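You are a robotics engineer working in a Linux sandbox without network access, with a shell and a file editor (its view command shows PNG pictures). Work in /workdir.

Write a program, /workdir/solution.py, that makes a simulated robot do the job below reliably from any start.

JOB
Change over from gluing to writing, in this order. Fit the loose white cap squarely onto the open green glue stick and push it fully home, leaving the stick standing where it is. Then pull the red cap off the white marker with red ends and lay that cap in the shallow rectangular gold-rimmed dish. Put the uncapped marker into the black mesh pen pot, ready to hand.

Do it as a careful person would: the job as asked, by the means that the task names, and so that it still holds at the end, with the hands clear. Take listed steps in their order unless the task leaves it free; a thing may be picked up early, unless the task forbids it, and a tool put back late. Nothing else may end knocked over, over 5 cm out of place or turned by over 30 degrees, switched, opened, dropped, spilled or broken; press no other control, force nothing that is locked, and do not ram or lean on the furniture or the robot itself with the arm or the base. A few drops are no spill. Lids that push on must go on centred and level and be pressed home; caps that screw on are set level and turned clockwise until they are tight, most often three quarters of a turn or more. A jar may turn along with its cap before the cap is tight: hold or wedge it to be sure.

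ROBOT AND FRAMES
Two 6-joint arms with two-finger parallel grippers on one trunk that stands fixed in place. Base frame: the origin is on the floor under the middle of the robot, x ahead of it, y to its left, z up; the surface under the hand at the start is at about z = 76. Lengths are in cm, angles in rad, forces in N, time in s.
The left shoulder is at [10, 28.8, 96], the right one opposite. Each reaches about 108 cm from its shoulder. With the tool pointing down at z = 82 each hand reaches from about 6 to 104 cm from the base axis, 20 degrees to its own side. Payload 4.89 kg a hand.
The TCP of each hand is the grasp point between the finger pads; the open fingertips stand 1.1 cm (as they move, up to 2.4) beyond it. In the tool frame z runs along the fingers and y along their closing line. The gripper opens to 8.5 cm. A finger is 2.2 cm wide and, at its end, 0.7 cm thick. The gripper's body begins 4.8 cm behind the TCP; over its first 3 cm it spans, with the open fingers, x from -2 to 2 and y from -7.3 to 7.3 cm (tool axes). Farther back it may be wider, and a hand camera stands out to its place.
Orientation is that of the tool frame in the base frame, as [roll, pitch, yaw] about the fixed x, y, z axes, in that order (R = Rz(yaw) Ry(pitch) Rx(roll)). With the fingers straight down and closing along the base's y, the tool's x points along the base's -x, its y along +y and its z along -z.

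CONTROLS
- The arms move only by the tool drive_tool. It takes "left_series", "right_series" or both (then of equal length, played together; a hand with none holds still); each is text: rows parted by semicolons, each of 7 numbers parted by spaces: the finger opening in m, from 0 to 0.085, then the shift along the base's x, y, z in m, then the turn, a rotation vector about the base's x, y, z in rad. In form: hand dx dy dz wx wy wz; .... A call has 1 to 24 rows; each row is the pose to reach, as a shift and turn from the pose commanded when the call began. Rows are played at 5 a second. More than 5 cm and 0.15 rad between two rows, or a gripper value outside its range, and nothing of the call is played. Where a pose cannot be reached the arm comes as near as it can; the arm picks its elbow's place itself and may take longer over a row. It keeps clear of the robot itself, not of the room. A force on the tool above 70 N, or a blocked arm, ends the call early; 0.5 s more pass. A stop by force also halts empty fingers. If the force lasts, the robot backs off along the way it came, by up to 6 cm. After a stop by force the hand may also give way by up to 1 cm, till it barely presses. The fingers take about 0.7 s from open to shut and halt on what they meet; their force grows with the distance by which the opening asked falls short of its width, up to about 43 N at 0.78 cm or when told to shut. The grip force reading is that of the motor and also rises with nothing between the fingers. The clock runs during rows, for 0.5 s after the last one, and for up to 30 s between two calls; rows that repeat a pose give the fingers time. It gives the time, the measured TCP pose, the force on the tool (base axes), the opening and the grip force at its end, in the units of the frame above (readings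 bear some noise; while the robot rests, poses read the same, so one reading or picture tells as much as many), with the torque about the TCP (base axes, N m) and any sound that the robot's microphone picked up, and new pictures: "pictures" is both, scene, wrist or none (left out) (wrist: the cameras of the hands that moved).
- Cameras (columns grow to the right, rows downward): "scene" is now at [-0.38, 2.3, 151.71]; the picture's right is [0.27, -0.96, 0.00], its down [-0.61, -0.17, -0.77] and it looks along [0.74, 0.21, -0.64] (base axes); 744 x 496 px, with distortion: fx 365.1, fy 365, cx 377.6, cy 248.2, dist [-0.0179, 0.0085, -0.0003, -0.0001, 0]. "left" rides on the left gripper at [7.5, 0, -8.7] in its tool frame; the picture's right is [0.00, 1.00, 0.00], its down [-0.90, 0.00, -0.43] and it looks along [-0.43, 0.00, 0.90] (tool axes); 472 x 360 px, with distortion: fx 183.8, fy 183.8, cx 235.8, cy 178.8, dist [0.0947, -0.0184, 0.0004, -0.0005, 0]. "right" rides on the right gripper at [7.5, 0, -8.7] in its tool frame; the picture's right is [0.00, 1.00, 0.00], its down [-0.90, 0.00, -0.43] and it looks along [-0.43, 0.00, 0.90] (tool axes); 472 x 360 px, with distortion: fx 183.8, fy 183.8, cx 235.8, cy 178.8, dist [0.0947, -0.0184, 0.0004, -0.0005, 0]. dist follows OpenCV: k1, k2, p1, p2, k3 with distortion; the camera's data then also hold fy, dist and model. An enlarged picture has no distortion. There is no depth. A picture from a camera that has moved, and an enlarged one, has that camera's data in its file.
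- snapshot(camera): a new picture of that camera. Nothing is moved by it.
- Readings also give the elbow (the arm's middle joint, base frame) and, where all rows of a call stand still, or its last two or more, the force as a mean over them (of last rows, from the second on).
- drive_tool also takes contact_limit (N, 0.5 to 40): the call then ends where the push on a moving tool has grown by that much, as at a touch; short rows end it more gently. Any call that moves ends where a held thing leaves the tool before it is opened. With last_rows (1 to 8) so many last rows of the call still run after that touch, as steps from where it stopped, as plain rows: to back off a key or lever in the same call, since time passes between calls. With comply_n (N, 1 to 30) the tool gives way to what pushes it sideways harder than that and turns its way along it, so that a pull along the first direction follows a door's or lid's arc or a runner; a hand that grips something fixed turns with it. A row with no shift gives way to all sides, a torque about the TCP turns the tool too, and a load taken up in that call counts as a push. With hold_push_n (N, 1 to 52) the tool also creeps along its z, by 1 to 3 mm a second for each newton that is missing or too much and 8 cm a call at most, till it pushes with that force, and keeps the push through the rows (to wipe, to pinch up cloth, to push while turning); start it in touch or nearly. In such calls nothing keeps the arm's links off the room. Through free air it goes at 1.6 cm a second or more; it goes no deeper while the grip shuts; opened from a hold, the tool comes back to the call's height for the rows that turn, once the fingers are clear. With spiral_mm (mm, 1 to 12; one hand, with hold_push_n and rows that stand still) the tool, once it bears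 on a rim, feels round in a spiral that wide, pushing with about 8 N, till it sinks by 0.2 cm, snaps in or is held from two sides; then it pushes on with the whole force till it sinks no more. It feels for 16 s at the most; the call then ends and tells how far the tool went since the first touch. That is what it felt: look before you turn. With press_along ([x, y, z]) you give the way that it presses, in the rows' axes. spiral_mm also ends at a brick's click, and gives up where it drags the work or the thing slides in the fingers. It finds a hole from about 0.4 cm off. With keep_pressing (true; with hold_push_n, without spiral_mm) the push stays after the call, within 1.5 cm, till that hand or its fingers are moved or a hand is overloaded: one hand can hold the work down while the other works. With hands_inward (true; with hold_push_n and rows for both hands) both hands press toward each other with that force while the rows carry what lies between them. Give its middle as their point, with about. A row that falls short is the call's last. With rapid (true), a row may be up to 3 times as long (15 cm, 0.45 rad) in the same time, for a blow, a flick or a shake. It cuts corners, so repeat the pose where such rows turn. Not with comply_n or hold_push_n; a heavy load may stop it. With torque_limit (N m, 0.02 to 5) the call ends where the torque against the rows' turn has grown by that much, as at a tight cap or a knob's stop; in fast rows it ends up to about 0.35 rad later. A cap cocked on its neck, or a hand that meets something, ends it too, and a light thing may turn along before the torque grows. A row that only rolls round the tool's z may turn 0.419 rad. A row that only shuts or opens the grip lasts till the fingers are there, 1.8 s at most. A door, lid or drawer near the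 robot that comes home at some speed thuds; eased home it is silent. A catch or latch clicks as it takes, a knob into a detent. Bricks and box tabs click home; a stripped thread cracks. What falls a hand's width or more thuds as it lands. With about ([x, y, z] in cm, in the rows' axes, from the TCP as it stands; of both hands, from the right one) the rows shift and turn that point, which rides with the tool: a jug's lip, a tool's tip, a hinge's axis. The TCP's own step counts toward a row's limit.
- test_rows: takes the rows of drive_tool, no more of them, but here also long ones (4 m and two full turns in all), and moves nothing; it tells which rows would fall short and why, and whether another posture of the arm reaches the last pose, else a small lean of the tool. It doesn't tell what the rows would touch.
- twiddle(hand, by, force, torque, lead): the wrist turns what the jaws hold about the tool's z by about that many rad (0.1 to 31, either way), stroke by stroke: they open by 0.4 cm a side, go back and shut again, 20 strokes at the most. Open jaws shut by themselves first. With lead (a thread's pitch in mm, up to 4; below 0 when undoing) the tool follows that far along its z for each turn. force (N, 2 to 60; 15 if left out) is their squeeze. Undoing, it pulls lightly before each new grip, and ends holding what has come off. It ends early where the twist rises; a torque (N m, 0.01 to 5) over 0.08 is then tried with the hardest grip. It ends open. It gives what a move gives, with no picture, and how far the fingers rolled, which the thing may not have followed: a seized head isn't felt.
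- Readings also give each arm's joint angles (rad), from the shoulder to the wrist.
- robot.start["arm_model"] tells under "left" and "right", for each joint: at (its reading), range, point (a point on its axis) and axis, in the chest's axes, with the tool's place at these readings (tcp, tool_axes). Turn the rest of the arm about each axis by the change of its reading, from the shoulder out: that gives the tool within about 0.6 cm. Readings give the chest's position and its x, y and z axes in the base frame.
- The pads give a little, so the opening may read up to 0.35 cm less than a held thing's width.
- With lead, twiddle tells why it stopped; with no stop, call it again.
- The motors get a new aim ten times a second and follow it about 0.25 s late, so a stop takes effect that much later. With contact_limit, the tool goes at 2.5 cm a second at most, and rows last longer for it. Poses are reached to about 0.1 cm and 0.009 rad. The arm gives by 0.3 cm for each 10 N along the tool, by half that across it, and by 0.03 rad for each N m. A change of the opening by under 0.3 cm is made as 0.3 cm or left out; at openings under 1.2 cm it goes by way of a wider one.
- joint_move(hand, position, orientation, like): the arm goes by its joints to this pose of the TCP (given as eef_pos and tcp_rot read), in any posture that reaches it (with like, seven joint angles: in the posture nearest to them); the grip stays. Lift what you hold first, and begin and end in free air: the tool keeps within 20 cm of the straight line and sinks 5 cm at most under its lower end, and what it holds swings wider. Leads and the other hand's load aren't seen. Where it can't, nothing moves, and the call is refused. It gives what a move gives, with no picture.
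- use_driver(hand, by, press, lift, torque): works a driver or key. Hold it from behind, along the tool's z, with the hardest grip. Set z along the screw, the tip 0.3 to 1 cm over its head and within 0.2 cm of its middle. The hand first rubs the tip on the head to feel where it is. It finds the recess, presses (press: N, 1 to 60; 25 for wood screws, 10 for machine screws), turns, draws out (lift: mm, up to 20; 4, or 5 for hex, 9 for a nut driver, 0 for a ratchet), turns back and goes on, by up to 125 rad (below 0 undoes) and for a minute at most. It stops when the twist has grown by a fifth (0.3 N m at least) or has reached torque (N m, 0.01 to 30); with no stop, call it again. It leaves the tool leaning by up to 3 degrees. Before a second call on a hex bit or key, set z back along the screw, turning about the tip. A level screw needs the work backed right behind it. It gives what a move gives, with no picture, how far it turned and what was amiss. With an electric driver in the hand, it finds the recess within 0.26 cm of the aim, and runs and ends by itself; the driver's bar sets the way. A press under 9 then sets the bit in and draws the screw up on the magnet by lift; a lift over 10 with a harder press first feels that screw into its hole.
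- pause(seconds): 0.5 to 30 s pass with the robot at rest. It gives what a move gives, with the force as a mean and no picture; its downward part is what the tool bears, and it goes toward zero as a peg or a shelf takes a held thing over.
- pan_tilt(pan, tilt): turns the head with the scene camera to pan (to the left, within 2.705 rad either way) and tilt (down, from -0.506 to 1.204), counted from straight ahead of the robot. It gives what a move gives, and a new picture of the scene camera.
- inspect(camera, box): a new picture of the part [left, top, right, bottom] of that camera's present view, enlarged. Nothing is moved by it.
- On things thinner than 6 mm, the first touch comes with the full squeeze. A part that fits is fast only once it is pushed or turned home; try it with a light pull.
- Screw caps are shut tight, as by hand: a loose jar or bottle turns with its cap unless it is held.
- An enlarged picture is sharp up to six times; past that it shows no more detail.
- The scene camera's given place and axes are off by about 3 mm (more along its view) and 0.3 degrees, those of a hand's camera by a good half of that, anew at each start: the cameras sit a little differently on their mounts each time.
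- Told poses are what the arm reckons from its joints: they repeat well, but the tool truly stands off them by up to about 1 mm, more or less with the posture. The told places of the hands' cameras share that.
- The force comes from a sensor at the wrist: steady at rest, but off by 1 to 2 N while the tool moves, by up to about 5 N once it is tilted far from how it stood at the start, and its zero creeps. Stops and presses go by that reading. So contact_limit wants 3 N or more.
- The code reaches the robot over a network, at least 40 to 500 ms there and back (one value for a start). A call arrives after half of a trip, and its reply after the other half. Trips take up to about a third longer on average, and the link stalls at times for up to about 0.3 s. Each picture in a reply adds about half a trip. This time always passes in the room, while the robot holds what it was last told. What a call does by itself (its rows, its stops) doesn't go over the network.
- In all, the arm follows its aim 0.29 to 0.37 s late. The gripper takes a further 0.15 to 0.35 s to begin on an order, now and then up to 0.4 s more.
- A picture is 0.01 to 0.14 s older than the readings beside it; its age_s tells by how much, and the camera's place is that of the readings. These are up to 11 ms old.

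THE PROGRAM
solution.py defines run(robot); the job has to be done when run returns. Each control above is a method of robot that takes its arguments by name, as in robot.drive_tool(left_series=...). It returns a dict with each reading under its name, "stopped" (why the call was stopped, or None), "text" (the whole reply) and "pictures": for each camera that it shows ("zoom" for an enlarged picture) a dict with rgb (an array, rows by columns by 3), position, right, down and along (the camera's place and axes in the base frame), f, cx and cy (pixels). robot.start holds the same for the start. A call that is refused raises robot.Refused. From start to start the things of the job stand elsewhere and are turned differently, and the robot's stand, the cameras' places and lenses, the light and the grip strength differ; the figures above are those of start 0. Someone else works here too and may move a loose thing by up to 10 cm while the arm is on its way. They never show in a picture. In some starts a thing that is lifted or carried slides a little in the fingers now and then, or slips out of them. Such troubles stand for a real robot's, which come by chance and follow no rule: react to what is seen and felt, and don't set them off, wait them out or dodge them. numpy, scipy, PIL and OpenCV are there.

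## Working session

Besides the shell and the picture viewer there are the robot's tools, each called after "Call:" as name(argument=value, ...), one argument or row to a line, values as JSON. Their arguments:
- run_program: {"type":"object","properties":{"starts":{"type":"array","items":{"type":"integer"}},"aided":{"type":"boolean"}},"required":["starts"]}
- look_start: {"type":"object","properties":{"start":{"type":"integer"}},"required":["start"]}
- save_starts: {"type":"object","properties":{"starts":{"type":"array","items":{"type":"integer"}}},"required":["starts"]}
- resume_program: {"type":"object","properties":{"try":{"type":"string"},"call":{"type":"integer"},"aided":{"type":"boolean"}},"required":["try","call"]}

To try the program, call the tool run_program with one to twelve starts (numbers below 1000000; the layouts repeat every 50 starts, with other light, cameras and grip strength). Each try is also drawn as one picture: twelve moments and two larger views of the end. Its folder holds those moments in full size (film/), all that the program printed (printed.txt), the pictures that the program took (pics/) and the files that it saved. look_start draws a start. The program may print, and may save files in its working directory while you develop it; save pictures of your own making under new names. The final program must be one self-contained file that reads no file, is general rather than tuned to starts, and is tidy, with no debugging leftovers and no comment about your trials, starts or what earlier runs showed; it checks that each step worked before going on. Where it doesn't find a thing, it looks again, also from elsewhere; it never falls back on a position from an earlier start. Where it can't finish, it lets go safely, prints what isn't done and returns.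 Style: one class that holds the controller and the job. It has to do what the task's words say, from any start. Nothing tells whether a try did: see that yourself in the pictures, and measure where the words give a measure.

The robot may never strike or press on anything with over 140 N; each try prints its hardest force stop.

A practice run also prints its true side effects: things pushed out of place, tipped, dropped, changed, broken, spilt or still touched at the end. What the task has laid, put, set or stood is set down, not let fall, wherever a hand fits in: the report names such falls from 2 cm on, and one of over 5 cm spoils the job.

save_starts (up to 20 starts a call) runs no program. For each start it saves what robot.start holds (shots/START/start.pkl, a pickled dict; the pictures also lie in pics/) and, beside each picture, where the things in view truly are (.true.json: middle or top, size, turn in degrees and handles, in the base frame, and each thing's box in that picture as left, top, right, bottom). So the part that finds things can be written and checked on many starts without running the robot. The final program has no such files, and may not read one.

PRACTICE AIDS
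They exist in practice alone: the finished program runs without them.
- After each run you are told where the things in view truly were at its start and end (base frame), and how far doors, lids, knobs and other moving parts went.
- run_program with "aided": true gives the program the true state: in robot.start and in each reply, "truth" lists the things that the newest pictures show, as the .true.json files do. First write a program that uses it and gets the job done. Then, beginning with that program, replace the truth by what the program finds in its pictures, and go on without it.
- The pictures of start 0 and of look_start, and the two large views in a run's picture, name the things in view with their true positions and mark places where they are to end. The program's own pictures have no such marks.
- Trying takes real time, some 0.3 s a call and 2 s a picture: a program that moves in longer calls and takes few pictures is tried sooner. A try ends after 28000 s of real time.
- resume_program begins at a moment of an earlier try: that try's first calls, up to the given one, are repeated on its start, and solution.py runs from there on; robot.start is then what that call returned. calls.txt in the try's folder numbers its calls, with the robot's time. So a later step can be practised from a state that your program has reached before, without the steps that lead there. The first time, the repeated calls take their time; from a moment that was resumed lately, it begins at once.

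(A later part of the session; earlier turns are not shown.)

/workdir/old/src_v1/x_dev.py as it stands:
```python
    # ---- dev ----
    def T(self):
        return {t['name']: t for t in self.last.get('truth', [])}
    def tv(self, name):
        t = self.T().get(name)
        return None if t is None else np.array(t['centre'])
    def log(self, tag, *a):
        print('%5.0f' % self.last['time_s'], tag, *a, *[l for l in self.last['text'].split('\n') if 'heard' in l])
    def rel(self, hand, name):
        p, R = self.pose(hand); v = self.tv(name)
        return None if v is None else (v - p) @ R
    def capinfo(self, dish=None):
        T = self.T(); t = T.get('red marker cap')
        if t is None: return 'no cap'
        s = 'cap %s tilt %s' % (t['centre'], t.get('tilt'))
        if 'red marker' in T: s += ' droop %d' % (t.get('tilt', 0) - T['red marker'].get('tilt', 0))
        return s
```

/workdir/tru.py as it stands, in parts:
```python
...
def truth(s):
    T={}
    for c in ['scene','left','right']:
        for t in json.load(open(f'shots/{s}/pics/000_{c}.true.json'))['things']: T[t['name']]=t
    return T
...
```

```bash
cd /workdir && cat src/d_grip.py src/e_glue.py src/x_dev.py src/t_run.py 2>/dev/null; ls src
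```

```text
    # ---- picking up and setting down ----

    def room_for(self, hand, pose, opening, skip=()):
        """The arm's clearance on the way down to a pose; None where it does not reach."""
        angles = [self.solve(hand, pose[0] + rise * Z, pose[1], 0.25) for rise in (0, 4, HOVER)]
        if any(q is None for q in angles):
            return None
        spheres = np.vstack([self.arm_spheres(hand, q, opening) for q in angles])
        return min(self.clearance(spheres, skip), self.clearance(spheres[spheres[:, 3] > 1.5], skip, TABLE + 0.7))

    def best_pose(self, offers, opening, skip=()):
        """Of (hand, pose, cost) offers, the hand and the pose with room enough and the least cost."""
        best = None
        for hand, pose, cost in sorted(offers, key=lambda offer: offer[2]):
            if best is not None and 2.0 - cost <= best[0]:
                break
            room = self.room_for(hand, pose, opening, skip)
            if room is not None and room > 0.1:
                merit = min(room, 2.0) - cost - 0.1 * abs(self.solve(hand, *pose)[5] - self.joints(hand)[5])
                if best is None or merit > best[0]:
                    best = merit, hand, pose
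        if best is None:
            raise Trouble("there is no room for a hand")
        return best[1:]

    @staticmethod
    def rod_grip(rod, spot, lean, side, tip_below):
        """Grip from above on a level rod, spot cm from its tail, the fingers leaning along it."""
        up, _, way = rod[1].T
        z = np.sin(lean) * way - np.cos(lean) * up
        past = (tip_below - 1.1 * abs(np.sin(lean))) / np.cos(lean)
        return rod[0] + spot * way + (past - FINGERTIP) * z, frame(z, side * way)

    def take(self, hand, name, pose):
        """Shut the fingers on a thing at this pose and note how it then lies between them."""
        width = self.fingers(hand, 0)
        if not 2 * min(KINDS[name].radius, MARKER_R if "marker" in name else 9) - 0.5 < width \
                < 2 * KINDS[name].radius + 0.45:
            raise Trouble("the fingers did not get the %s" % name)
        foot, axes = compose(inverse(self.pose(hand)), pose)
        self.things.pop(name, None)
        self.held[hand] = name, (foot * [1, 0, 1], frame(axes[:, 2] * [1, 0, 1], axes[:, 0]))

    def release(self, hand, opening):
        self.held.pop(hand, None)
        self.fingers(hand, opening)

    def in_hand(self, hand):
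        """Pose of what a hand holds."""
        return compose(self.pose(hand), self.held[hand][1])

    def tool_for(self, hand, pose):
        """Tool pose that brings what a hand holds to this pose."""
        return compose(pose, inverse(self.held[hand][1]))

    def pick(self, name, offers, opening):
        """Pick a thing up by the best of the grips that offers() gives for where it lies; gives the hand."""
        hand, (p, R) = self.best_pose(offers(), opening, [name])
        for _ in range(4):
            self.park(OTHER[hand])
            self.opening[hand] = opening
            self.travel(hand, p + HOVER * Z, R)
            for other in list(self.things):
                if other != name and self.clearance(beads(p, p, 8, 1), set(self.things) - {other}) < 0:
                    self.confirm(other, hand)
            moved, looked = self.confirm(name, hand), hand
            hand, (p, R) = self.best_pose(offers(), opening, [name])
            if moved < 2.5 and hand == looked:
                break
        else:
            raise Trouble("the %s does not stay in one place" % name)
        self.travel(hand, p + HOVER * Z, R)
        if self.move(hand, p, R, step=1.0, contact_limit=6, may_stop=True)["stopped"]:
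            if self.pose(hand)[0][2] > p[2] + 0.9:
                raise Trouble("the fingers met something on the way to the %s" % name)
            self.shift(hand, 0.35 * Z)
        self.take(hand, name, self.things[name])
        self.shift(hand, HOVER * Z, step=2.0)
        return hand

    def feel_down(self, hand, p, R, above, below):
        """Go straight down toward a pose, slowly near it, until something is felt; gives how far above it."""
        reply = self.move(hand, p + above * Z, R, step=1.0, contact_limit=5, may_stop=True)
        if not reply["stopped"]:
            reply = self.move(hand, p - below * Z, R, step=0.2, contact_limit=4, may_stop=True)
        return self.pose(hand)[0][2] - p[2] if reply["stopped"] else -np.inf

    def bare_spots(self):
        """Places that both arms reach where the head's camera saw nothing but the table's wood."""
        tones = self.classify("scene", self.head)["tones"]
        for x, y in itertools.product(range(50, 70, 4), range(-24, 40, 8)):
            around = self.pixels(tones, project(self.head, [x, y, TABLE] + np.vstack([3 * RING, 6 * RING])))
            if np.mean((np.hypot(*(around[:, :2] - WOOD).T) < 0.12) & (np.abs(around[:, 2]) < 0.35)) > 0.9:
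                yield np.array([x, y, TABLE])

    def set_down(self, hand, axes):
        """Put what a hand holds on a free spot of the table, with these axes but for a turn about the vertical."""
        name, here = self.held[hand][0], self.in_hand(hand)[0]
        kind, offers = KINDS[name], []
        middle = kind.length / 2 if abs(axes[2, 2]) > 0.5 else kind.radius
        for spot, way in itertools.product(self.bare_spots(), RING[::2]):
            R = turn(azimuth(way) * Z) @ axes
            crowding = max(0, 6 + kind.length / 2 - self.clearance(beads(spot, spot, 0, 1)))
            offers.append((hand, self.tool_for(hand, (spot + middle * Z - kind.length / 2 * R[:, 2], R)),
                           0.2 * crowding + 0.02 * np.linalg.norm(spot - here) + 0.02 * abs(spot[1])))
        opening = 2 * kind.radius + 1.6
        _, (p, R) = self.best_pose(offers, opening)
        self.travel(hand, p + 7 * Z, R)
        self.feel_down(hand, p, R, 1.2, 0.8)
        self.things[name] = compose((p, R), self.held[hand][1])
        self.release(hand, opening)
        self.shift(hand, HOVER * Z, step=2.0)

    # ---- the glue stick ----

    def lid_grips(self):
        """Grips from above on a lid with its mouth down; else leaning ones, to give it a quarter turn."""
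        foot, axes = self.things["lid"]
        for hand in HANDS:
            cost = 0.01 * np.linalg.norm(foot - self.shoulder(hand))
            if axes[2, 2] > 0.5:
                over_stick = self.solve(hand, self.things["stick"][0] + 18 * Z, frame(-Z, -X), 0.25)
                for way in RING:
                    yield hand, (foot + (LID_H + 0.2) * Z, frame(-Z, way)), cost + 5 * (over_stick is None)
                continue
            for back in RING if axes[2, 2] < -0.5 else [axes[:, 2]]:
                for lean, side, extra in ((0.93, Z, 0.0), (0.64, -Z, 0.8)):
                    z = -np.sin(lean) * back - np.cos(lean) * Z
                    yield hand, (foot + LID_H / 2 * axes[:, 2] + (0.5 - FINGERTIP) * z, frame(z, side)), cost + extra

    def pick_lid(self):
        """Pick the lid up with its mouth down, righting it first if need be; gives the hand."""
        for _ in range(6):
            hand = self.pick("lid", self.lid_grips, 5.0)
            axes, z = self.in_hand(hand)[1], self.pose(hand)[1][:, 2]
            if axes[2, 2] < 0.5:
                self.set_down(hand, turn(np.pi / 2 * unit(np.cross(Z, z))) @ axes)
            elif self.solve(hand, self.things["stick"][0] + 18 * Z, frame(-Z, -X), 0.25) is None:
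                self.set_down(hand, axes)
            else:
                return hand
        raise Trouble("the lid cannot be stood on its mouth")

    def aim_lid(self, hand):
        """Hold the lid over the glue, in line with the stick; gives the tool's pose with the lid on its seat."""
        for _ in range(6):
            seat = self.things["stick"][0] + SEAT * Z
            p, R = self.tool_for(hand, (seat, self.in_hand(hand)[1]))
            if np.linalg.norm(p + 6 * Z - self.pose(hand)[0]) > 3:
                offers = [(hand, self.tool_for(hand, (seat, frame(Z, way))), 0.0) for way in RING]
                _, (p, R) = self.best_pose(offers, 4.0, ["stick"])
                self.travel(hand, p + 6 * Z, R)
            else:
                self.move(hand, p + 6 * Z, R, step=1.0)
            lid, stick = self.outline("lid", self.in_hand(hand)), self.things["stick"]
            picture = self.look(hand, np.vstack([lid, self.outline("stick", stick)]))
            stick, quality, _ = self.fit("stick", stick, [picture], hidden=[lid])
            if quality < KINDS["stick"].least_match:
                self.confirm("stick", hand)
                continue
            self.things["stick"] = stick
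            self.check_hold(hand, picture, [self.outline("stick", stick)])
            self.dev_aim(hand, self.in_hand(hand), stick, quality, 0)
            if np.hypot(*(stick[0] - self.in_hand(hand)[0])[:2]) < 0.2:
                return self.tool_for(hand, (stick[0] + SEAT * Z, self.in_hand(hand)[1]))
        raise Trouble("the lid does not come in line with the stick")

    def press(self, hand, force):
        self.play({hand: [self.pose(hand)] * 8}, hold_push_n=force, may_stop=True)

    def seat_lid(self, hand):
        for attempt in range(3):
            p, R = self.aim_lid(hand)
            height = self.feel_down(hand, p + self.dev_offset(attempt), R, 2.2, 0.6)
            self.log('touch %.2f' % height, self.last[hand + '_wrist_force'])
            if -0.6 < height < 0.6:
                break
            self.shift(hand, 4 * Z, step=1.0)
        else:
            raise Trouble("the lid does not go onto the stick")
        self.heard = ""
        self.press(hand, 24)
        self.log('pushed %.2f' % (self.pose(hand)[0][2] - p[2]), self.last[hand + '_wrist_force'], self.T.get('glue stick cap', {}).get('centre'), self.T.get('glue stick', {}).get('centre'))
        self.release(hand, 4.0)
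        self.shift(hand, 6 * Z, step=1.5)
        self.things["capped stick"] = self.things.pop("stick")
        self.confirm("capped stick", hand)
        return "snap" in self.heard

    def press_lid(self, hand):
        """Push the lid home from above with shut fingers, and check that its top is as low as it should be."""
        top = self.things["capped stick"][0] + (CAPPED_H + FINGERTIP) * Z
        _, (p, R) = self.best_pose([(hand, (top, frame(-Z, way)), 0.0) for way in RING], 0.0, ["capped stick"])
        self.opening[hand] = 0.0
        self.travel(hand, p + 3 * Z, R)
        if abs(self.feel_down(hand, p, R, 1.2, 0.5)) < 1.0:
            self.press(hand, 28)
        height = self.pose(hand)[0][2] - p[2]
        self.log('top %.2f' % height)
        self.shift(hand, 5 * Z, step=1.5)
        if abs(height) > 0.25:
            raise Trouble("the lid is not home")

    def cap_glue(self):
        self.survey("stick", "marker", "pot", "lid")
        hand = self.pick_lid()
        if not self.seat_lid(hand):
            self.press_lid(hand)


# ---- dev ----
import pickle, time
NAMES = {'stick': 'glue stick', 'capped stick': 'glue stick', 'lid': 'glue stick cap', 'marker': 'red marker', 'bare marker': 'red marker',
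         'cap': 'red marker cap', 'pot': 'pen pot', 'dish': 'gold-rimmed dish'}
MID = {'stick': 4.15, 'capped stick': 4.15, 'lid': 1.35, 'marker': 6.1, 'bare marker': 6.1, 'cap': 1.85, 'pot': 4.9, 'dish': -0.9}
np.set_printoptions(precision=2, suppress=True, linewidth=170)
LOG = open('log.txt', 'w')
class Dev(Job):
    records = []; n = 0; T = {}; quality = 0
    def log(self, *a): print('%3d %4.0f' % (self.n, self.last['time_s']), *a, file=LOG, flush=True)
    def call(self, name, **k):
        r = Job.call(self, name, **k); self.n += 1
        if r.get('truth'): self.T = {t['name']: t for t in r['truth']}
        h = [l for l in r['text'].split('\n') if 'heard' in l]
        if r.get('stopped') or h: self.log('   ', (r.get('stopped') or '')[:90], *h)
        return r
    def err(self, name, pose):
        t = self.T.get(NAMES[name])
        if t is None: return 'notruth'
        return '%s tilt %s' % (pose[0] + MID[name] * pose[1][:, 2] - t['centre'], t['tilt'])
    def look(self, camera, points=None):
        p = Job.look(self, camera, points); self.pic = p; self.cam = camera
        return p
    def keep(self, tag, **k):
        p = {a: b for a, b in self.pic.items() if a not in ('colours', 'tones')}
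        p['rgb'] = cv2.imencode('.png', p['rgb'])[1]
        self.records.append(dict(tag=tag, n=self.n, pic=p, cam=self.cam, grey=self.grey, T=dict(self.T), things=dict(self.things), held=dict(self.held),
                                 last={k: v for k, v in self.last.items() if 'width' in k}, tools={h: self.pose(h) for h in HANDS}, **k))
    def fit(self, *a, **k):
        r = Job.fit(self, *a, **k); self.fitted = r; return r
    def measure(self, name, camera, pose):
        ok = Job.measure(self, name, camera, pose)
        self.log('measure', name, camera, 'q %.2f s %.0f' % self.fitted[1:], 'z', self.fitted[0][1][:, 2], '' if ok else 'REJECT', self.err(name, self.fitted[0]))
        self.keep('measure', name=name, pose=pose)
        return ok
    def take(self, hand, name, pose):
        try: Job.take(self, hand, name, pose)
        finally: self.log('take', hand, name, 'w', self.last[hand + '_width'], 'F', self.last[hand + '_grasp_force'], self.err(name, self.in_hand(hand)) if hand in self.held else '')
    def check_hold(self, hand, *a, **k):
        name, before = self.held[hand][0], self.in_hand(hand)
        d = Job.check_hold(self, hand, *a, **k); p, R = self.held[hand][1]
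        self.log('hold', hand, name, 'moved %.2f q %.2f s %.0f' % (d, *self.fitted[1:]), p, 'ang %.1f' % np.degrees(np.arctan2(R[0, 2], R[2, 2])), 'err', self.err(name, self.in_hand(hand)))
        self.keep('hold', hand=hand, name=name, before=before, items=[(name, self.in_hand(hand))])
        return d
    def dev_aim(self, hand, lid, stick, a, b):
        self.keep('aim', items=[('lid', lid), ('stick', stick)]); self.log('aim %.2f %.2f' % (a, b), 'lid', self.err('lid', lid), 'stick', self.err('stick', stick), 'off', stick[0] - lid[0])
    def dev_offset(self, attempt): return np.zeros(3)
def run(robot):
    j = Dev(robot)
    try: j.run()
    finally:
        pickle.dump(j.records, open('rec.pkl', 'wb')); j.log('cpu %.0f' % time.process_time())
    def run(self):
        self.cap_glue()
a_head.py
b_motion.py
c_vision.py
d_grip.py
d_rod.py
e6.py
e7.py
e8.py
e8b.py
e9.py
e_glue.py
t_run.py
t_tip.py
x_dev.py
z_resume.py
```

```bash
cd /workdir && cat src/d_rod.py src/e8.py src/e8b.py src/e9.py src/z_resume.py; ls old/src_v1 runs; cat ov.py
```

```text
    # ---- handling a rod: the marker or the pencil ----

    def carry(self, hand, tail, way, length, radius):
        """Note a rod in the hand; gives its tail and direction in the tool's frame."""
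        p, R = self.pose(hand)
        tail, way = (tail - p) @ R, way @ R
        self.load[hand] = beads(tail, tail + length * way, radius, 10)
        return tail, way

    def rod_grips(self, hand, tail, way, spots, leans, opening):
        """Grips from above on a lying rod, as (room, pose, spot, lean)."""
        level = unit(way * [1, 1, 0])
        for spot, lean, side in itertools.product(spots, leans, (1, -1)):
            z = np.sin(lean) * level - np.cos(lean) * Z
            R = frame(z, side * level)
            tip = at_height(tail + spot * way, TABLE + 0.14 + 1.1 * abs(np.sin(lean)))
            tip = tip + level * np.tan(lean) * ((tail + spot * way)[2] - tip[2])
            p = tip - FINGERTIP * z
            angles = [self.solve(hand, p + rise * Z, R, 0.25) for rise in (0, 4, 9)]
            if all(q is not None for q in angles):
                yield min(self.clearance(self.arm_spheres(hand, q, opening)) for q in angles), (p, R), spot, lean

    def meeting(self, taker):
        """Where a rod's tail is offered to this hand, and the way the rod then points."""
        return np.array([62.0, -6.0 * INWARD[taker], 104.0]), heading(0.8 * INWARD[taker])

    @staticmethod
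    def holding_pose(tail_in_hand, way_in_hand, tail, way):
        """Tool pose that puts a rod held from above at this tail and level direction."""
        up_in_hand = unit(np.cross(np.cross(way_in_hand, -Z), way_in_hand))
        R = frame(way, Z) @ frame(way_in_hand, up_in_hand).T
        return tail - R @ tail_in_hand, R

    def take_tail(self, hand, tail, way, bite):
        """Grip the last bite cm of a level rod with the fingers nearly along it."""
        R = frame(heading(azimuth(way), DIP), Z)
        grip = tail + bite * way - R @ [0.3, 0, FINGERTIP]
        self.opening[hand] = 3.2
        self.travel(hand, grip - 6 * R[:, 2], R)
        self.move(hand, grip, R, step=1.5)
        return self.fingers(hand, 0)

    def roll_pose(self, hand, plan, roll, offset=0.0):
        R = turn(-INWARD[hand] * roll * plan["z"]) @ frame(plan["z"], Z)
        return plan["point"] + offset - R @ plan["point_in_hand"], R

    def plan_delivery(self, hand, point_in_hand, height=79.6):
        """The pose that gets a held rod's point farthest, up to a cap's length, over the dish's rim."""
        centre, axes = self.dish
        side = -INWARD[hand] * np.sign(axes[1][1]) * axes[1]
        entry = at_height(centre - DISH_HALF[0] * axes[0] + (DISH_HALF[1] - 2.0) * side, height)
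        radial, square = self.outward(hand, entry), azimuth(axes[0])
        for depth in np.arange(4.2, -0.1, -0.15):
            found = []
            for share, pitch in itertools.product((1, 0.5, 0), np.radians(np.arange(26, 52, 1.5))):
                course = radial + share * (square - radial)
                plan = {"point": entry + depth * heading(course), "z": heading(course, pitch),
                        "point_in_hand": point_in_hand, "depth": depth, "hand": hand}
                angles = [self.solve(hand, *self.roll_pose(hand, plan, roll)) for roll in ROLLS]
                if all(q is not None for q in angles):
                    plan["room"] = min(self.clearance(self.arm_spheres(hand, q, 1.4)) for q in angles)
                    if plan["room"] > 0.9:
                        found.append((min(plan["room"], 2.5) + share - abs(pitch - 0.65), len(found), plan))
            if found:
                return max(found)[2]
        return None

    def nib_pose(self, hand, bearing, radius, height, pitch, roll):
        z = heading(bearing + self.skew * roll * INWARD[hand], pitch)
        R = turn(-INWARD[hand] * roll * z) @ frame(z, Z)
        return at_height(self.shoulder(hand) + radius * heading(bearing), height) - R @ self.pin, R
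    def longest(self, hand, bearing, height, pitch, roll, limit=130):
        low, high = 105.0, limit
        if self.solve(hand, *self.nib_pose(hand, bearing, high, height, pitch, roll), 0.06) is not None: return high
        for _ in range(10):
            mid = (low + high) / 2
            if self.solve(hand, *self.nib_pose(hand, bearing, mid, height, pitch, roll), 0.06) is None: high = mid
            else: low = mid
        return low
    def key(self, hand, bearing, height, pitch, roll, limit=130):
        r = self.longest(hand, bearing, height, pitch, roll, limit)
        return self.solve(hand, *self.nib_pose(hand, bearing, r, height, pitch, roll), 0.05)
    def keys(self, hand, qs, step=0.5):
        path = []
        for a, b in zip([self.joints(hand)] + qs, qs): path += self.arc(hand, a, b, step)
        self.play({hand: path})
    def nib(self, hand):
        p, R = self.pose(hand); return p + R @ self.pin
    def setup(self):
        np.set_printoptions(precision=2, suppress=True, linewidth=150)
        dish, stick, pot, B = CFG
        self.posts = {'stick': (np.array(stick), 1.35, 85.4), 'pot': (np.array(pot), POT_R, TABLE + POT_H)}
        self.bite = 0.6; self.skew = 0.06
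        self.pin = np.array([0.3, 0, FINGERTIP]) + (MARKER_L - self.bite) * np.array([np.sin(DIP), 0, np.cos(DIP)])
        self.front = dish[0] - 5.6; self.wall = dish[1] - INWARD[B] * 7.9
        return B, OTHER[B]
    def bearing(self, B, aside):
        e = np.array([self.front, self.wall + INWARD[B] * aside, 0]) - self.shoulder(B)
        return azimuth(e), np.hypot(*e[:2])
    def first(self):
        B, A = self.setup()
        way = unit([0, 1, 0.012]); tail = self.tv('red marker') - 6.1 * way
        self.park(B)
        room, (p, R), spot, lean = max(self.rod_grips(A, tail, way, np.arange(4.5, 12.1, 0.5), np.radians([0, -20, 20]), 3.4),
                                       key=lambda g: min(g[0], 2) - 0.05 * abs(g[2] - 6.5) - abs(g[3]))
        self.opening[A] = 3.4
        self.travel(A, p + 9 * Z, R); self.log('hover', self.tv('red marker'))
        self.move(A, p, R, step=2); self.log('w', self.fingers(A, 0), self.last[A + '_grasp_force'], self.rel(A, 'red marker'))
        th, wh = self.carry(A, tail, way, 13.25, 0.85)
        self.shift(A, 9 * Z)
        tail, way = self.meeting(B)
        self.travel(A, *self.holding_pose(th, wh, tail, way))
        self.load[A] = self.load[A][:0]
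        self.log('tail', self.take_tail(B, tail, way, self.bite), self.rel(B, 'red marker'))
        th, wh = self.carry(B, tail, way, 14.3, 0.9)
        self.fingers(A, 3.4)
        self.move(A, tail + 11.5 * way + 1.5 * Z, frame(-Z, self.pose(A)[1][:, 0]), step=2)
        self.log('cap', self.fingers(A, 0), self.rel(B, 'red marker'), self.capinfo())
        d0 = (self.pose(A)[0] - self.pose(B)[0]) @ way
        self.shift(A, 0.9 * way, step=0.3); self.log('pop', (self.pose(A)[0] - self.pose(B)[0]) @ way - d0)
        for i in range(3):
            err = 1.04 - ((self.pose(A)[0] - self.pose(B)[0]) @ way - d0)
            if abs(err) < 0.025: break
            self.shift(A, err * way)
        self.log('gap', i, (self.pose(A)[0] - self.pose(B)[0]) @ way - d0)
        self.fingers(A, 3.6); self.shift(A, 5 * Z); self.park(A)
        b, r = self.bearing(B, 2.0)
        self.travel(B, *self.nib_pose(B, b, r - 1, 83.5, np.radians(28), 0.15), step=3, swivel=0.1)
        self.call('snapshot', camera=B)
        self.log('near', self.rel(B, 'red marker'), self.capinfo(), 'model', self.pin - 6.1 * np.array([np.sin(DIP), 0, np.cos(DIP)]))
    def st(self, B, tag):
        t = self.T().get('red marker cap'); n = self.nib(B)
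        f = lambda v: '(%.1f %.1f %.1f)' % (v[0] - self.front, (v[1] - self.wall) * INWARD[B], v[2])
        print(tag, 'nib', f(n), 'cap', t and (f(t['centre']), t['tilt'], t['yaw']), *[l for l in self.last['text'].split('\n') if 'heard' in l])
    def run(self):
        if self.last['time_s'] < 1: self.first()
        B, A = self.setup(); self.opening[B] = 0
        self.second(B)

    def zoomat(self, cam, P, half):
        pic = self.call('snapshot', camera=cam)['pictures'][cam]
        d = P - pic['position']; z = d @ pic['along']
        u, v = d @ pic['right'] / z * pic['f'] + pic['cx'], d @ pic['down'] / z * pic['f'] + pic['cy']
        a = half * pic['f'] / z; b = a * 0.76
        return self.call('inspect', camera=cam, box=[int(u - a), int(v - b), int(u + a), int(v + b)])
    def second(self, B):
        pitch = np.radians(27)
        b, r = self.bearing(B, 1.7)
        def at(depth, h): return self.key(B, b, h, pitch, 0.15, r + depth)
        self.st(B, 'start')
        for d, h in ((2.5, 79.3), (1.4, 79.15), (0.9, 79.15), (0.9, 79.8), (1.4, 79.8), (2.5, 79.7), (2.5, 79.2), (2.5, 78.8), (1.2, 78.9), (0.5, 79.1)):
            self.keys(B, [at(d, h)]); self.st(B, 'go')
        self.keys(B, [self.key(B, self.bearing(B, 6)[0], 83, pitch, 0.15, r - 1)], 1); self.st(B, 'end')
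        self.zoomat(B, np.array([self.front + 2, self.wall + 4 * INWARD[B], 77.5]), 6)
CFG = ((125.8, 0.7), (63.6, 3.0), (67.8, -5.5), 'left')
    def park_pose(self, hand):
        return np.array([36.0, -66.0 * INWARD[hand], 112.0]), frame(-Z, -X)
    def run(self):
        import pickle
        for h in HANDS: self.park(h)
        r = self.call('pan_tilt', pan=0.0, tilt=0.75); pic = r['pictures']['scene']; T = self.T()
        out = {'full': pic, 'truth': T, 'start': self.robot.start['pictures']}
        for name, half in (('glue stick', 8), ('glue stick cap', 6), ('red marker', 10), ('pen pot', 11), ('gold-rimmed dish', 14)):
            if name not in T: print('hidden', name); continue
            P = np.array(T[name]['centre']); (u, v), = project(pic, P); a = half * pic['f'] / ((P - pic['position']) @ pic['along']); a = max(a, 42)
            out[name] = self.call('inspect', camera='scene', box=[int(u - 1.5 * a), int(v - a), int(u + 1.5 * a), int(v + a)])['pictures']['zoom']
        pickle.dump(out, open('survey.pkl', 'wb'))

ARM = {'point': [[6.0, -42.0, 0.0], [-0.84, -30.01, 0.0], [-0.84, -30.01, 0.0], [11.02, -38.33, 42.05], [44.96, -18.95, 45.1], [38.67, -7.93, 45.1], [47.37, -2.98, 35.11]], 'axis': [[0.0, 0.0, 1.0], [-0.4957, 0.8685, 0.0], [0.0, 0.0, 0.0], [-0.4957, 0.8685, 0.0], [0.4957, -0.8685, 0.0], [-0.8685, -0.4957, -0.0008], [0.0015, -0.0011, -1.0]], 'range': [[-2.9671, 2.9671], [-1.6581, 1.9548], [0.0, 0.0], [0.0349, 2.8623], [-1.1519, 4.7648], [-2.9671, 2.9671], [-3.0543, 3.0543]], 'tcp': [47.39, -2.99, 20.9], 'tool_axes': [[-1.0, 0.0022, -0.0015], [0.0022, 1.0, -0.0011], [0.0015, -0.0011, -1.0]]}
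def run(robot):
    robot.start.setdefault('arm_model', {'right': ARM})
    robot.start.setdefault('chest position', [0, 0, 96])
    Job(robot).run()
old/src_v1:
a_head.py
b_motion.py
c_vision.py
d_rod.py
e6.py
e7.py
e8.py
e8b.py
e9.py
x_dev.py
z_resume.py

runs:
003_start0
004_start0
005_start0
006_start0
007_start0
008_start0
009_start0
010_start0
011_start0
012_start0
013_start0
014_start1
014_start12
015_start12
016_start17
017_start17
018_start17
019_start17
020_start17
021_start17
022_start11
022_start32
022_start36
022_start7
023_start0
023_start9
024_start1
024_start2
024_start9
025_start3
025_start9
026_start5
import sys,pickle,cv2,numpy as np
def load():
    g={}; exec(''.join(open('src/'+f).read() for f in ('a_head.py','b_motion.py','c_vision.py','d_grip.py')),g); return g
G=load(); globals().update({k:v for k,v in G.items() if not k.startswith('__')})
NAMES = {'stick': 'glue stick', 'capped stick': 'glue stick', 'lid': 'glue stick cap', 'marker': 'red marker', 'bare marker': 'red marker','cap': 'red marker cap', 'pot': 'pen pot', 'dish': 'gold-rimmed dish'}
MID = {'stick': 4.15, 'capped stick': 4.15, 'lid': 1.35, 'marker': 6.1, 'bare marker': 6.1, 'cap': 1.85, 'pot': 4.9, 'dish': -0.9}
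np.set_printoptions(precision=2,suppress=True,linewidth=170)
def recs(run):
    out=pickle.load(open(f'runs/{run}/rec.pkl','rb'))
    for r in out: r['run']=run
    return out
def job(r):
    j=Job.__new__(Job); j.grey=r['grey']; j.things=dict(r['things']); j.held=dict(r['held']); j.last=r.get('last',{'left_width':2.6}); j.pose=lambda h: r['tools'][h]
    pic=dict(r['pic'],rgb=cv2.imdecode(r['pic']['rgb'],1)); return j,j.classify(r['cam'],pic)
def draw(j,pic,items,colour=None,hidden=()):
    im=(255*(pic['rgb'][...,::-1]/255.)**0.7).astype(np.uint8).copy()
    for name,pose in items:
        if name in('dish','pot'):
            h=cv2.convexHull(np.round(16*project(pic,j.outline(name,pose))).astype(np.int32)); cv2.polylines(im,[h],True,(0,255,0),1,cv2.LINE_AA,4)
        else:
            for u in project(pic,j.edges(name,pose,pic,hidden)[0]@pose[1].T+pose[0]): cv2.circle(im,tuple(int(v) for v in np.round(16*u)),14,(0,0,255) if 'mark' not in name and name!='cap' else (0,255,0),-1,cv2.LINE_AA,4)
    if colour:
        c=np.clip(pic['colours'][colour]*127+128,0,255).astype(np.uint8); im=np.hstack([im,np.dstack([c]*3)])
    return im
def err(r,name,pose):
    t=r['T'].get(NAMES[name]); return None if t is None else pose[0]+MID[name]*pose[1][:,2]-t['centre']
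def sheet(ims,cols,w,name='v/m.png'):
    h=max(int(im.shape[0]*w/im.shape[1]) for im in ims); out=[]
    for im in ims:
        im=cv2.resize(im,(w,int(im.shape[0]*w/im.shape[1])),interpolation=cv2.INTER_AREA); t=np.zeros((h,w,3),np.uint8); t[:im.shape[0]]=im; out.append(t)
    while len(out)%cols: out.append(out[0]*0)
    cv2.imwrite(name,np.vstack([np.hstack(out[i:i+cols]) for i in range(0,len(out),cols)]))
def label(im,s): cv2.putText(im,s,(5,22),0,0.7,(0,255,255),2); return im
if __name__=='__main__':
    ims=[]; mask=sys.argv[1][-1]=='m'
    for a in sys.argv[3:]:
        run,ns=a.split(':')
        for r in recs(run):
            if str(r['n']) in ns.split(','):
                j,pic=job(r)
                if r['tag']=='measure':
                    n=r['name']; j.look=lambda *a: pic; j.measure(n,r['cam'],r['pose']); pose,q,sh=j.fitted
                    ims.append(label(draw(j,pic,[(n,pose)],KINDS[n].parts[0].colour if mask else None,j.others(n)),'%s %d %s %.2f %.2f'%(run[:3]+run[9:],r['n'],n,q,sh))); print(run,r['n'],n,err(r,n,pose))
                else: ims.append(label(draw(j,pic,r.get('items',[])),'%s %d'%(run,r['n'])))
    sheet(ims,int(sys.argv[1].strip('m')),int(sys.argv[2]))
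```

```bash
cd /workdir && cat src/e6.py src/e7.py; cat tru.py; python3 -c "
from tru import *
import json
t=truth(0)
print(t if not isinstance(t,dict) else json.dumps(t)[:3000])
"
```

```text
    def run(self):
        np.set_printoptions(precision=2, suppress=True, linewidth=150)
        T = self.T()
        self.posts = {'stick': (self.tv('glue stick'), 1.35, 85.4), 'pot': (self.tv('pen pot'), POT_R, TABLE + POT_H)}
        yaw = np.radians(T['gold-rimmed dish']['yaw'] + 90)
        e1 = heading(yaw); e1 *= np.sign(e1[0])
        self.dish = (self.tv('gold-rimmed dish'), (e1, np.cross(Z, e1)))
        bite = 0.75
        pin = np.array([0.3, 0, FINGERTIP]) + (MARKER_L - bite) * np.array([np.sin(DIP), 0, np.cos(DIP)])
        plans = [p for p in (self.plan_delivery(h, pin, HEIGHT) for h in ('right', 'left')) if p]
        for p in plans: print(p['hand'], 'depth %.2f room %.1f' % (p['depth'], p['room']), p['z'])
        plan = max(plans, key=lambda p: min(p['depth'], 3.5)); B = plan['hand']; A = OTHER[B]
        way = unit([0, 1, 0.012]); tail = self.tv('red marker') - 6.1 * way
        self.park(B)
        room, (p, R), spot, lean = max(self.rod_grips(A, tail, way, np.arange(4.5, 12.1, 0.5), np.radians([0, -20, 20]), 3.4),
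                                       key=lambda g: min(g[0], 2) - 0.05 * abs(g[2] - 6.5) - abs(g[3]))
        self.log('grip', room, spot, lean)
        self.opening[A] = 3.4
        self.travel(A, p + 9 * Z, R); self.log('hover', self.tv('red marker'))
        self.move(A, p, R, step=2); self.log('w', self.fingers(A, 0), self.last[A + '_grasp_force'], self.rel(A, 'red marker'))
        th, wh = self.carry(A, tail, way, 13.25, 0.85)
        self.shift(A, 9 * Z)
        tail, way = self.meeting(B)
        self.travel(A, *self.holding_pose(th, wh, tail, way)); self.call('snapshot', camera='scene')
        self.log('offered', self.rel(A, 'red marker'), self.T()['red marker']['tilt'], self.tv('red marker') - 6.1 * way - tail)
        self.load[A] = self.load[A][:0]
        self.log('tail', self.take_tail(B, tail, way, bite), self.rel(B, 'red marker'))
        th, wh = self.carry(B, tail, way, 14.3, 0.9)
        self.fingers(A, 3.4)
        self.move(A, tail + 11.5 * way + 1.5 * Z, frame(-Z, self.pose(A)[1][:, 0]), step=2)
        self.log('cap', self.fingers(A, 0), self.rel(B, 'red marker'), self.capinfo())
        d0 = (self.pose(A)[0] - self.pose(B)[0]) @ way
        self.shift(A, 0.9 * way, step=0.3); self.log('pop', (self.pose(A)[0] - self.pose(B)[0]) @ way - d0)
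        for i in range(3):
            err = GAP - ((self.pose(A)[0] - self.pose(B)[0]) @ way - d0)
            if abs(err) < 0.025: break
            self.shift(A, err * way)
        self.log('gap', i, (self.pose(A)[0] - self.pose(B)[0]) @ way - d0)
        self.fingers(A, 3.6); self.shift(A, 5 * Z); self.park(A)
        self.log('loose', self.rel(B, 'red marker'), self.capinfo())
        back = -heading(azimuth(plan['z']))
        self.travel(B, *self.roll_pose(B, plan, ROLLS[0], 4 * back + 4 * Z), step=3, swivel=0.1)
        self.call('snapshot', camera=B)
        self.log('near', self.rel(B, 'red marker'), self.capinfo())
        p, R = self.roll_pose(B, plan, ROLLS[0])
        self.play({B: self.arc(B, self.joints(B), self.solve(B, p, R), 1.0) + [(p, R)]})
        self.log('there', self.pose(B)[0] - p, self.joints(B), self.capinfo())
        for i in range(12):
            self.play({B: self.sample(lambda u: self.roll_pose(B, plan, ROLLS[0] + (ROLLS[1] - ROLLS[0]) * u), 4, 0.135)
                          + self.sample(lambda u: self.roll_pose(B, plan, ROLLS[1] + (ROLLS[0] - ROLLS[1]) * u), 4, 0.135)})
            T = self.T()
            if 'red marker cap' not in T or self.tv('red marker cap')[2] < HEIGHT - 1.0: break
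        self.log('rolled', i + 1, self.capinfo())
        self.zoomat(B, plan['point'], 6)
        self.move(B, *self.roll_pose(B, plan, ROLLS[0], 2.5 * back + 0.8 * Z), step=0.7)
        self.move(B, *self.roll_pose(B, plan, ROLLS[0], 5 * back + 5 * Z + 4 * INWARD[B] * Y), step=2)
        self.zoomat(B, at_height(plan['point'], 77.5), 6)
        self.log('end', self.capinfo(), 'rim x', self.dish[0][0] - 5.6)

    def zoomat(self, cam, P, half):
        pic = self.call('snapshot', camera=cam)['pictures'][cam]
        d = P - pic['position']; z = d @ pic['along']
        u, v = d @ pic['right'] / z * pic['f'] + pic['cx'], d @ pic['down'] / z * pic['f'] + pic['cy']
        a = half * pic['f'] / z; b = a * 0.76
        return self.call('inspect', camera=cam, box=[int(u - a), int(v - b), int(u + a), int(v + b)])

GAP, HEIGHT = 1.04, 79.6
def run(robot):
    Job(robot).run()
    def goq(self, hand, q, step=2.0):
        p, R, _ = self.chain(hand, q)
        return self.play({hand: self.arc(hand, self.joints(hand), q, step)}, may_stop=True)
    def qfor(self, swing, bend, z1, pitch=np.radians(33), roll=2.9):
        reach = np.sqrt(self.upper**2 + self.fore**2 + 2*self.upper*self.fore*np.cos(bend))
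        lift = np.arccos((z1-96)/reach) - np.arctan2(self.fore*np.sin(bend), self.upper+self.fore*np.cos(bend))
        return np.array([swing, lift, bend, np.pi/2 - pitch + lift + bend, 1.5, roll])
    def run(self):
        np.set_printoptions(precision=2, suppress=True, linewidth=150)
        pot = self.tv('pen pot')
        self.posts = {'stick': (self.tv('glue stick'), 1.35, 85.4), 'pot': (pot, POT_R, TABLE + POT_H)}
        h = 'right'
        self.park('left')
        sw = self.outward(h, pot) - 0.01
        self.travel(h, *self.chain(h, self.qfor(sw, 0.6, 100))[:2])
        for bend in (0.3, 0.2, 0.14, 0.09, 0.05):
            q = self.qfor(sw, bend, 98); r = self.goq(h, q)
            print('free', bend, self.pose(h)[0] - self.chain(h, q)[0], self.joints(h) - q, r['stopped'])
        for name, s, bend in (('fore', sw, 0.2), ('fore', sw, 0.5), ('fore', sw, 0.8), ('w1', sw, 1.0), ('w2', sw - 0.17, 0.95)):
            self.goq(h, self.qfor(self.joints(h)[0], self.joints(h)[2], 98)); self.goq(h, self.qfor(s, bend, 98))
            z = 98
            while self.clearance(self.arm_spheres(h, self.qfor(s, bend, z))) > 2.6: z -= 0.1
            for k in range(16):
                q = self.qfor(s, bend, z - 0.3*k); r = self.goq(h, q)
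                e = self.pose(h)[0] - self.chain(h, q)[0]
                if np.linalg.norm(e) > 0.15 or r['stopped'] or k == 0:
                    print(name, bend, 'z1 %.2f' % (z - 0.3*k), 'model gap cmd %.2f now %.2f' % (self.clearance(self.arm_spheres(h, q)), self.clearance(self.arm_spheres(h, self.joints(h)))), e, self.joints(h) - q, r['stopped'])
                    if k: break
            self.goq(h, self.qfor(s, bend, 98)); self.call('snapshot', camera='scene')
            print('  k', k, 'pot', self.tv('pen pot'))
            if self.tv('pen pot') is not None: self.posts['pot'] = (self.tv('pen pot'), POT_R, TABLE + POT_H)

def run(robot):
    Job(robot).run()
import json,pickle,numpy as np
def truth(s):
    T={}
    for c in ['scene','left','right']:
        for t in json.load(open(f'shots/{s}/pics/000_{c}.true.json'))['things']: T[t['name']]=t
    return T
def start(s): return pickle.load(open(f'shots/{s}/start.pkl','rb'))
{"glue stick": {"name": "glue stick", "centre": [52.3, 33.2, 80.1], "size": [2.5, 2.5, 8.3], "yaw": -137.0, "tilt": 0, "foot_top_z": [76.0, 84.3], "box": [369, 134, 405, 153]}, "red marker": {"name": "red marker", "centre": [60.1, 9.1, 76.8], "size": [1.4, 1.4, 12.2], "yaw": 0.0, "tilt": 89, "foot_top_z": [75.8, 77.7], "box": [256, 166, 291, 172]}, "gold-rimmed dish": {"name": "gold-rimmed dish", "centre": [115.8, 0.7, 77.1], "size": [15.8, 11.2, 1.8], "yaw": -90.0, "tilt": 0, "foot_top_z": [76.2, 78.0], "box": [225, 287, 266, 307]}, "pen pot": {"name": "pen pot", "centre": [73.7, -23.0, 80.9], "size": [8.0, 8.0, 9.8], "yaw": 25.0, "tilt": 0, "foot_top_z": [76.0, 85.8], "box": [159, 196, 186, 239]}, "glue stick cap": {"name": "glue stick cap", "centre": [62.0, 27.0, 77.3], "size": [2.7, 2.6, 2.7], "yaw": -90.0, "tilt": 0, "foot_top_z": [76.0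, 78.7], "box": [335, 169, 349, 182]}}
```

View /workdir/start0/pics/000_scene.png

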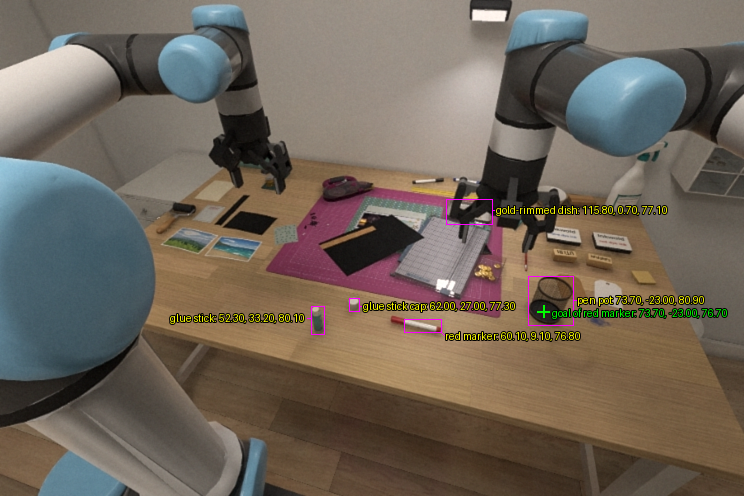

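```bash
cd /workdir && python3 -c "
from tru import *
for s in range(40):
    T=truth(s)
    g=lambda n:(tuple(T[n]['centre'][:2]),T[n]['yaw']) if n in T else None
    print(s,'dish',g('gold-rimmed dish'),'pot',g('pen pot') and g('pen pot')[0],'mk',g('red marker'),'stick',g('glue stick') and g('glue stick')[0],'lid',g('glue stick cap') and g('glue stick cap')[0])
"; ls runs/021_start17 runs/021_start17/film runs/021_start17/pics | head -50
```

```text
0 dish ((115.8, 0.7), -90.0) pot (73.7, -23.0) mk ((60.1, 9.1), 0.0) stick (52.3, 33.2) lid (62.0, 27.0)
1 dish ((125.8, 0.7), -90.0) pot (71.3, -43.6) mk ((70.1, 9.1), 0.0) stick (58.6, 26.3) lid (72.0, 27.0)
2 dish ((120.8, 5.7), -90.0) pot (72.3, -37.8) mk ((65.1, 14.1), 0.0) stick (60.5, 27.7) lid (67.0, 32.0)
3 dish ((115.8, 0.7), -90.0) pot (53.9, -17.9) mk ((60.1, 9.1), 0.0) stick (56.9, 37.8) lid None
4 dish ((120.8, 5.7), -90.0) pot (71.5, -35.4) mk ((65.1, 14.1), 0.0) stick (64.0, 25.2) lid (67.0, 32.0)
5 dish ((118.9, 4.0), 91.0) pot (56.5, -22.0) mk ((60.1, 14.1), 0.0) stick (45.3, 34.3) lid (62.0, 32.0)
6 dish ((125.8, -4.3), -90.0) pot (60.3, -16.4) mk ((70.1, 4.1), 0.0) stick (74.8, -9.4) lid (72.0, 22.0)
7 dish ((120.8, 5.7), -90.0) pot (87.8, -14.5) mk ((65.1, 14.1), 0.0) stick (71.2, 23.8) lid (67.0, 32.0)
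8 dish ((125.5, -5.4), -90.0) pot (76.7, -25.5) mk ((65.1, 4.1), 0.0) stick (61.7, 17.7) lid (67.0, 22.0)
9 dish ((120.8, 5.7), -90.0) pot (71.1, -42.7) mk ((65.1, 14.1), 0.0) stick (71.9, 29.7) lid (67.0, 32.0)
10 dish ((125.8, 0.7), -90.0) pot (84.3, -32.5) mk ((70.1, 9.1), 0.0) stick (60.8, 14.4) lid (72.0, 27.0)
11 dish ((130.4, -4.9), -88.0) pot (82.4, -26.3) mk ((70.1, 9.1), 0.0) stick (74.7, 22.6) lid (72.0, 27.0)
12 dish ((125.8, -4.3), -90.0) pot (76.3, -32.1) mk ((70.1, 4.1), 0.0) stick (70.7, 29.7) lid (72.0, 22.0)
13 dish ((125.8, -4.3), -90.0) pot (72.2, -34.6) mk ((70.1, 4.1), 0.0) stick (70.1, 33.1) lid (72.0, 22.0)
14 dish ((125.8, 5.7), -90.0) pot (76.7, -13.2) mk ((70.1, 14.1), 0.0) stick (59.5, 7.9) lid (72.0, 32.0)
15 dish ((120.8, 0.7), -90.0) pot (77.9, -41.5) mk ((65.1, 9.1), 0.0) stick (71.4, 5.7) lid (67.0, 27.0)
16 dish ((120.8, 0.7), -90.0) pot (66.1, -30.7) mk ((65.1, 9.1), 0.0) stick (57.2, 32.4) lid (67.0, 27.0)
17 dish ((125.8, 0.7), -90.0) pot (67.8, -5.5) mk ((70.1, 9.1), 0.0) stick (63.6, 3.0) lid (72.0, 27.0)
18 dish ((120.8, 0.7), -90.0) pot (58.5, -10.7) mk ((65.1, 9.1), 0.0) stick (57.2, 18.2) lid (67.0, 27.0)
19 dish ((125.8, 0.7), -90.0) pot (75.6, -39.8) mk ((70.1, 9.1), 0.0) stick (59.9, 12.8) lid (72.0, 27.0)
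20 dish ((125.8, -4.3), -90.0) pot (80.8, -41.0) mk ((70.1, 4.1), 0.0) stick (62.1, -8.4) lid (72.0, 22.0)
21 dish ((125.8, 5.7), -90.0) pot (73.7, -43.1) mk ((70.1, 14.1), 0.0) stick (55.3, 12.6) lid (72.0, 32.0)
22 dish ((125.8, 0.7), -90.0) pot (64.3, -12.7) mk ((70.1, 9.1), 0.0) stick (61.6, 29.6) lid (72.0, 27.0)
23 dish ((120.8, -4.3), -90.0) pot (54.5, -28.8) mk ((65.1, 4.1), 0.0) stick (63.2, 32.6) lid (67.0, 22.0)
24 dish ((115.8, 0.7), -90.0) pot (50.7, -35.1) mk ((60.1, 9.1), 0.0) stick (44.4, 13.5) lid (62.0, 27.0)
25 dish ((120.8, -4.3), -90.0) pot (75.6, -41.5) mk ((65.1, 4.1), 0.0) stick (60.5, 22.6) lid (67.0, 22.0)
26 dish ((130.2, 1.9), 91.0) pot (58.8, -25.2) mk ((70.1, 9.1), 0.0) stick (66.0, 9.7) lid (72.0, 27.0)
27 dish ((120.8, 0.7), -90.0) pot (68.4, -32.1) mk ((65.1, 9.1), 0.0) stick (67.5, 21.5) lid (67.0, 27.0)
28 dish ((125.8, -4.3), -90.0) pot (77.9, -33.4) mk ((70.1, 4.1), 0.0) stick (62.5, 2.4) lid (72.0, 22.0)
29 dish ((120.8, 0.7), -90.0) pot (72.4, -26.1) mk ((65.1, 9.1), 0.0) stick (60.7, -2.7) lid (67.0, 27.0)
30 dish ((125.8, 0.7), -90.0) pot (82.6, -21.2) mk ((70.1, 9.1), 0.0) stick (76.0, 4.8) lid (72.0, 27.0)
31 dish ((120.8, 5.7), -90.0) pot (63.6, -26.1) mk ((65.1, 14.1), 0.0) stick (70.2, 38.4) lid (67.0, 32.0)
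32 dish ((120.8, 5.7), -90.0) pot (69.2, -12.9) mk ((65.1, 14.1), 0.0) stick (65.2, -0.4) lid (67.0, 32.0)
33 dish ((125.8, -4.3), -90.0) pot (69.3, -32.1) mk ((70.1, 4.1), 0.0) stick (61.0, 5.9) lid (72.0, 22.0)
34 dish ((125.8, 0.7), -90.0) pot (56.8, -30.8) mk ((70.1, 9.1), 0.0) stick (56.0, 2.7) lid (72.0, 27.0)
35 dish ((115.8, 0.7), -90.0) pot (59.8, -19.1) mk ((60.1, 9.1), 0.0) stick (44.2, 32.2) lid (62.0, 27.0)
36 dish ((120.8, 0.7), -90.0) pot (79.5, -23.1) mk ((65.1, 9.1), 0.0) stick (69.5, 13.3) lid (67.0, 27.0)
37 dish ((125.8, -4.3), -90.0) pot (66.7, -14.4) mk ((70.1, 4.1), 0.0) stick (65.3, 20.5) lid (72.0, 22.0)
38 dish ((120.8, -4.3), -90.0) pot (78.3, -48.6) mk ((65.1, 4.1), 0.0) stick (59.8, 6.1) lid (67.0, 22.0)
39 dish ((125.8, 0.7), -90.0) pot (64.7, -12.8) mk ((70.1, 9.1), 0.0) stick (76.2, 1.5) lid None
runs/021_start17:
calls.txt
film
film.png
pics
printed.txt
solution.py

runs/021_start17/film:
00_53s.png
01_59s.png
02_59s.png
03_67s.png
04_67s.png
05_74s.png
06_74s.png
07_80s.png
08_80s.png
09_85s.png
10_85s.png
11_86s.png

runs/021_start17/pics:
053_left.json
053_left.png
054_zoom.json
054_zoom.png
```

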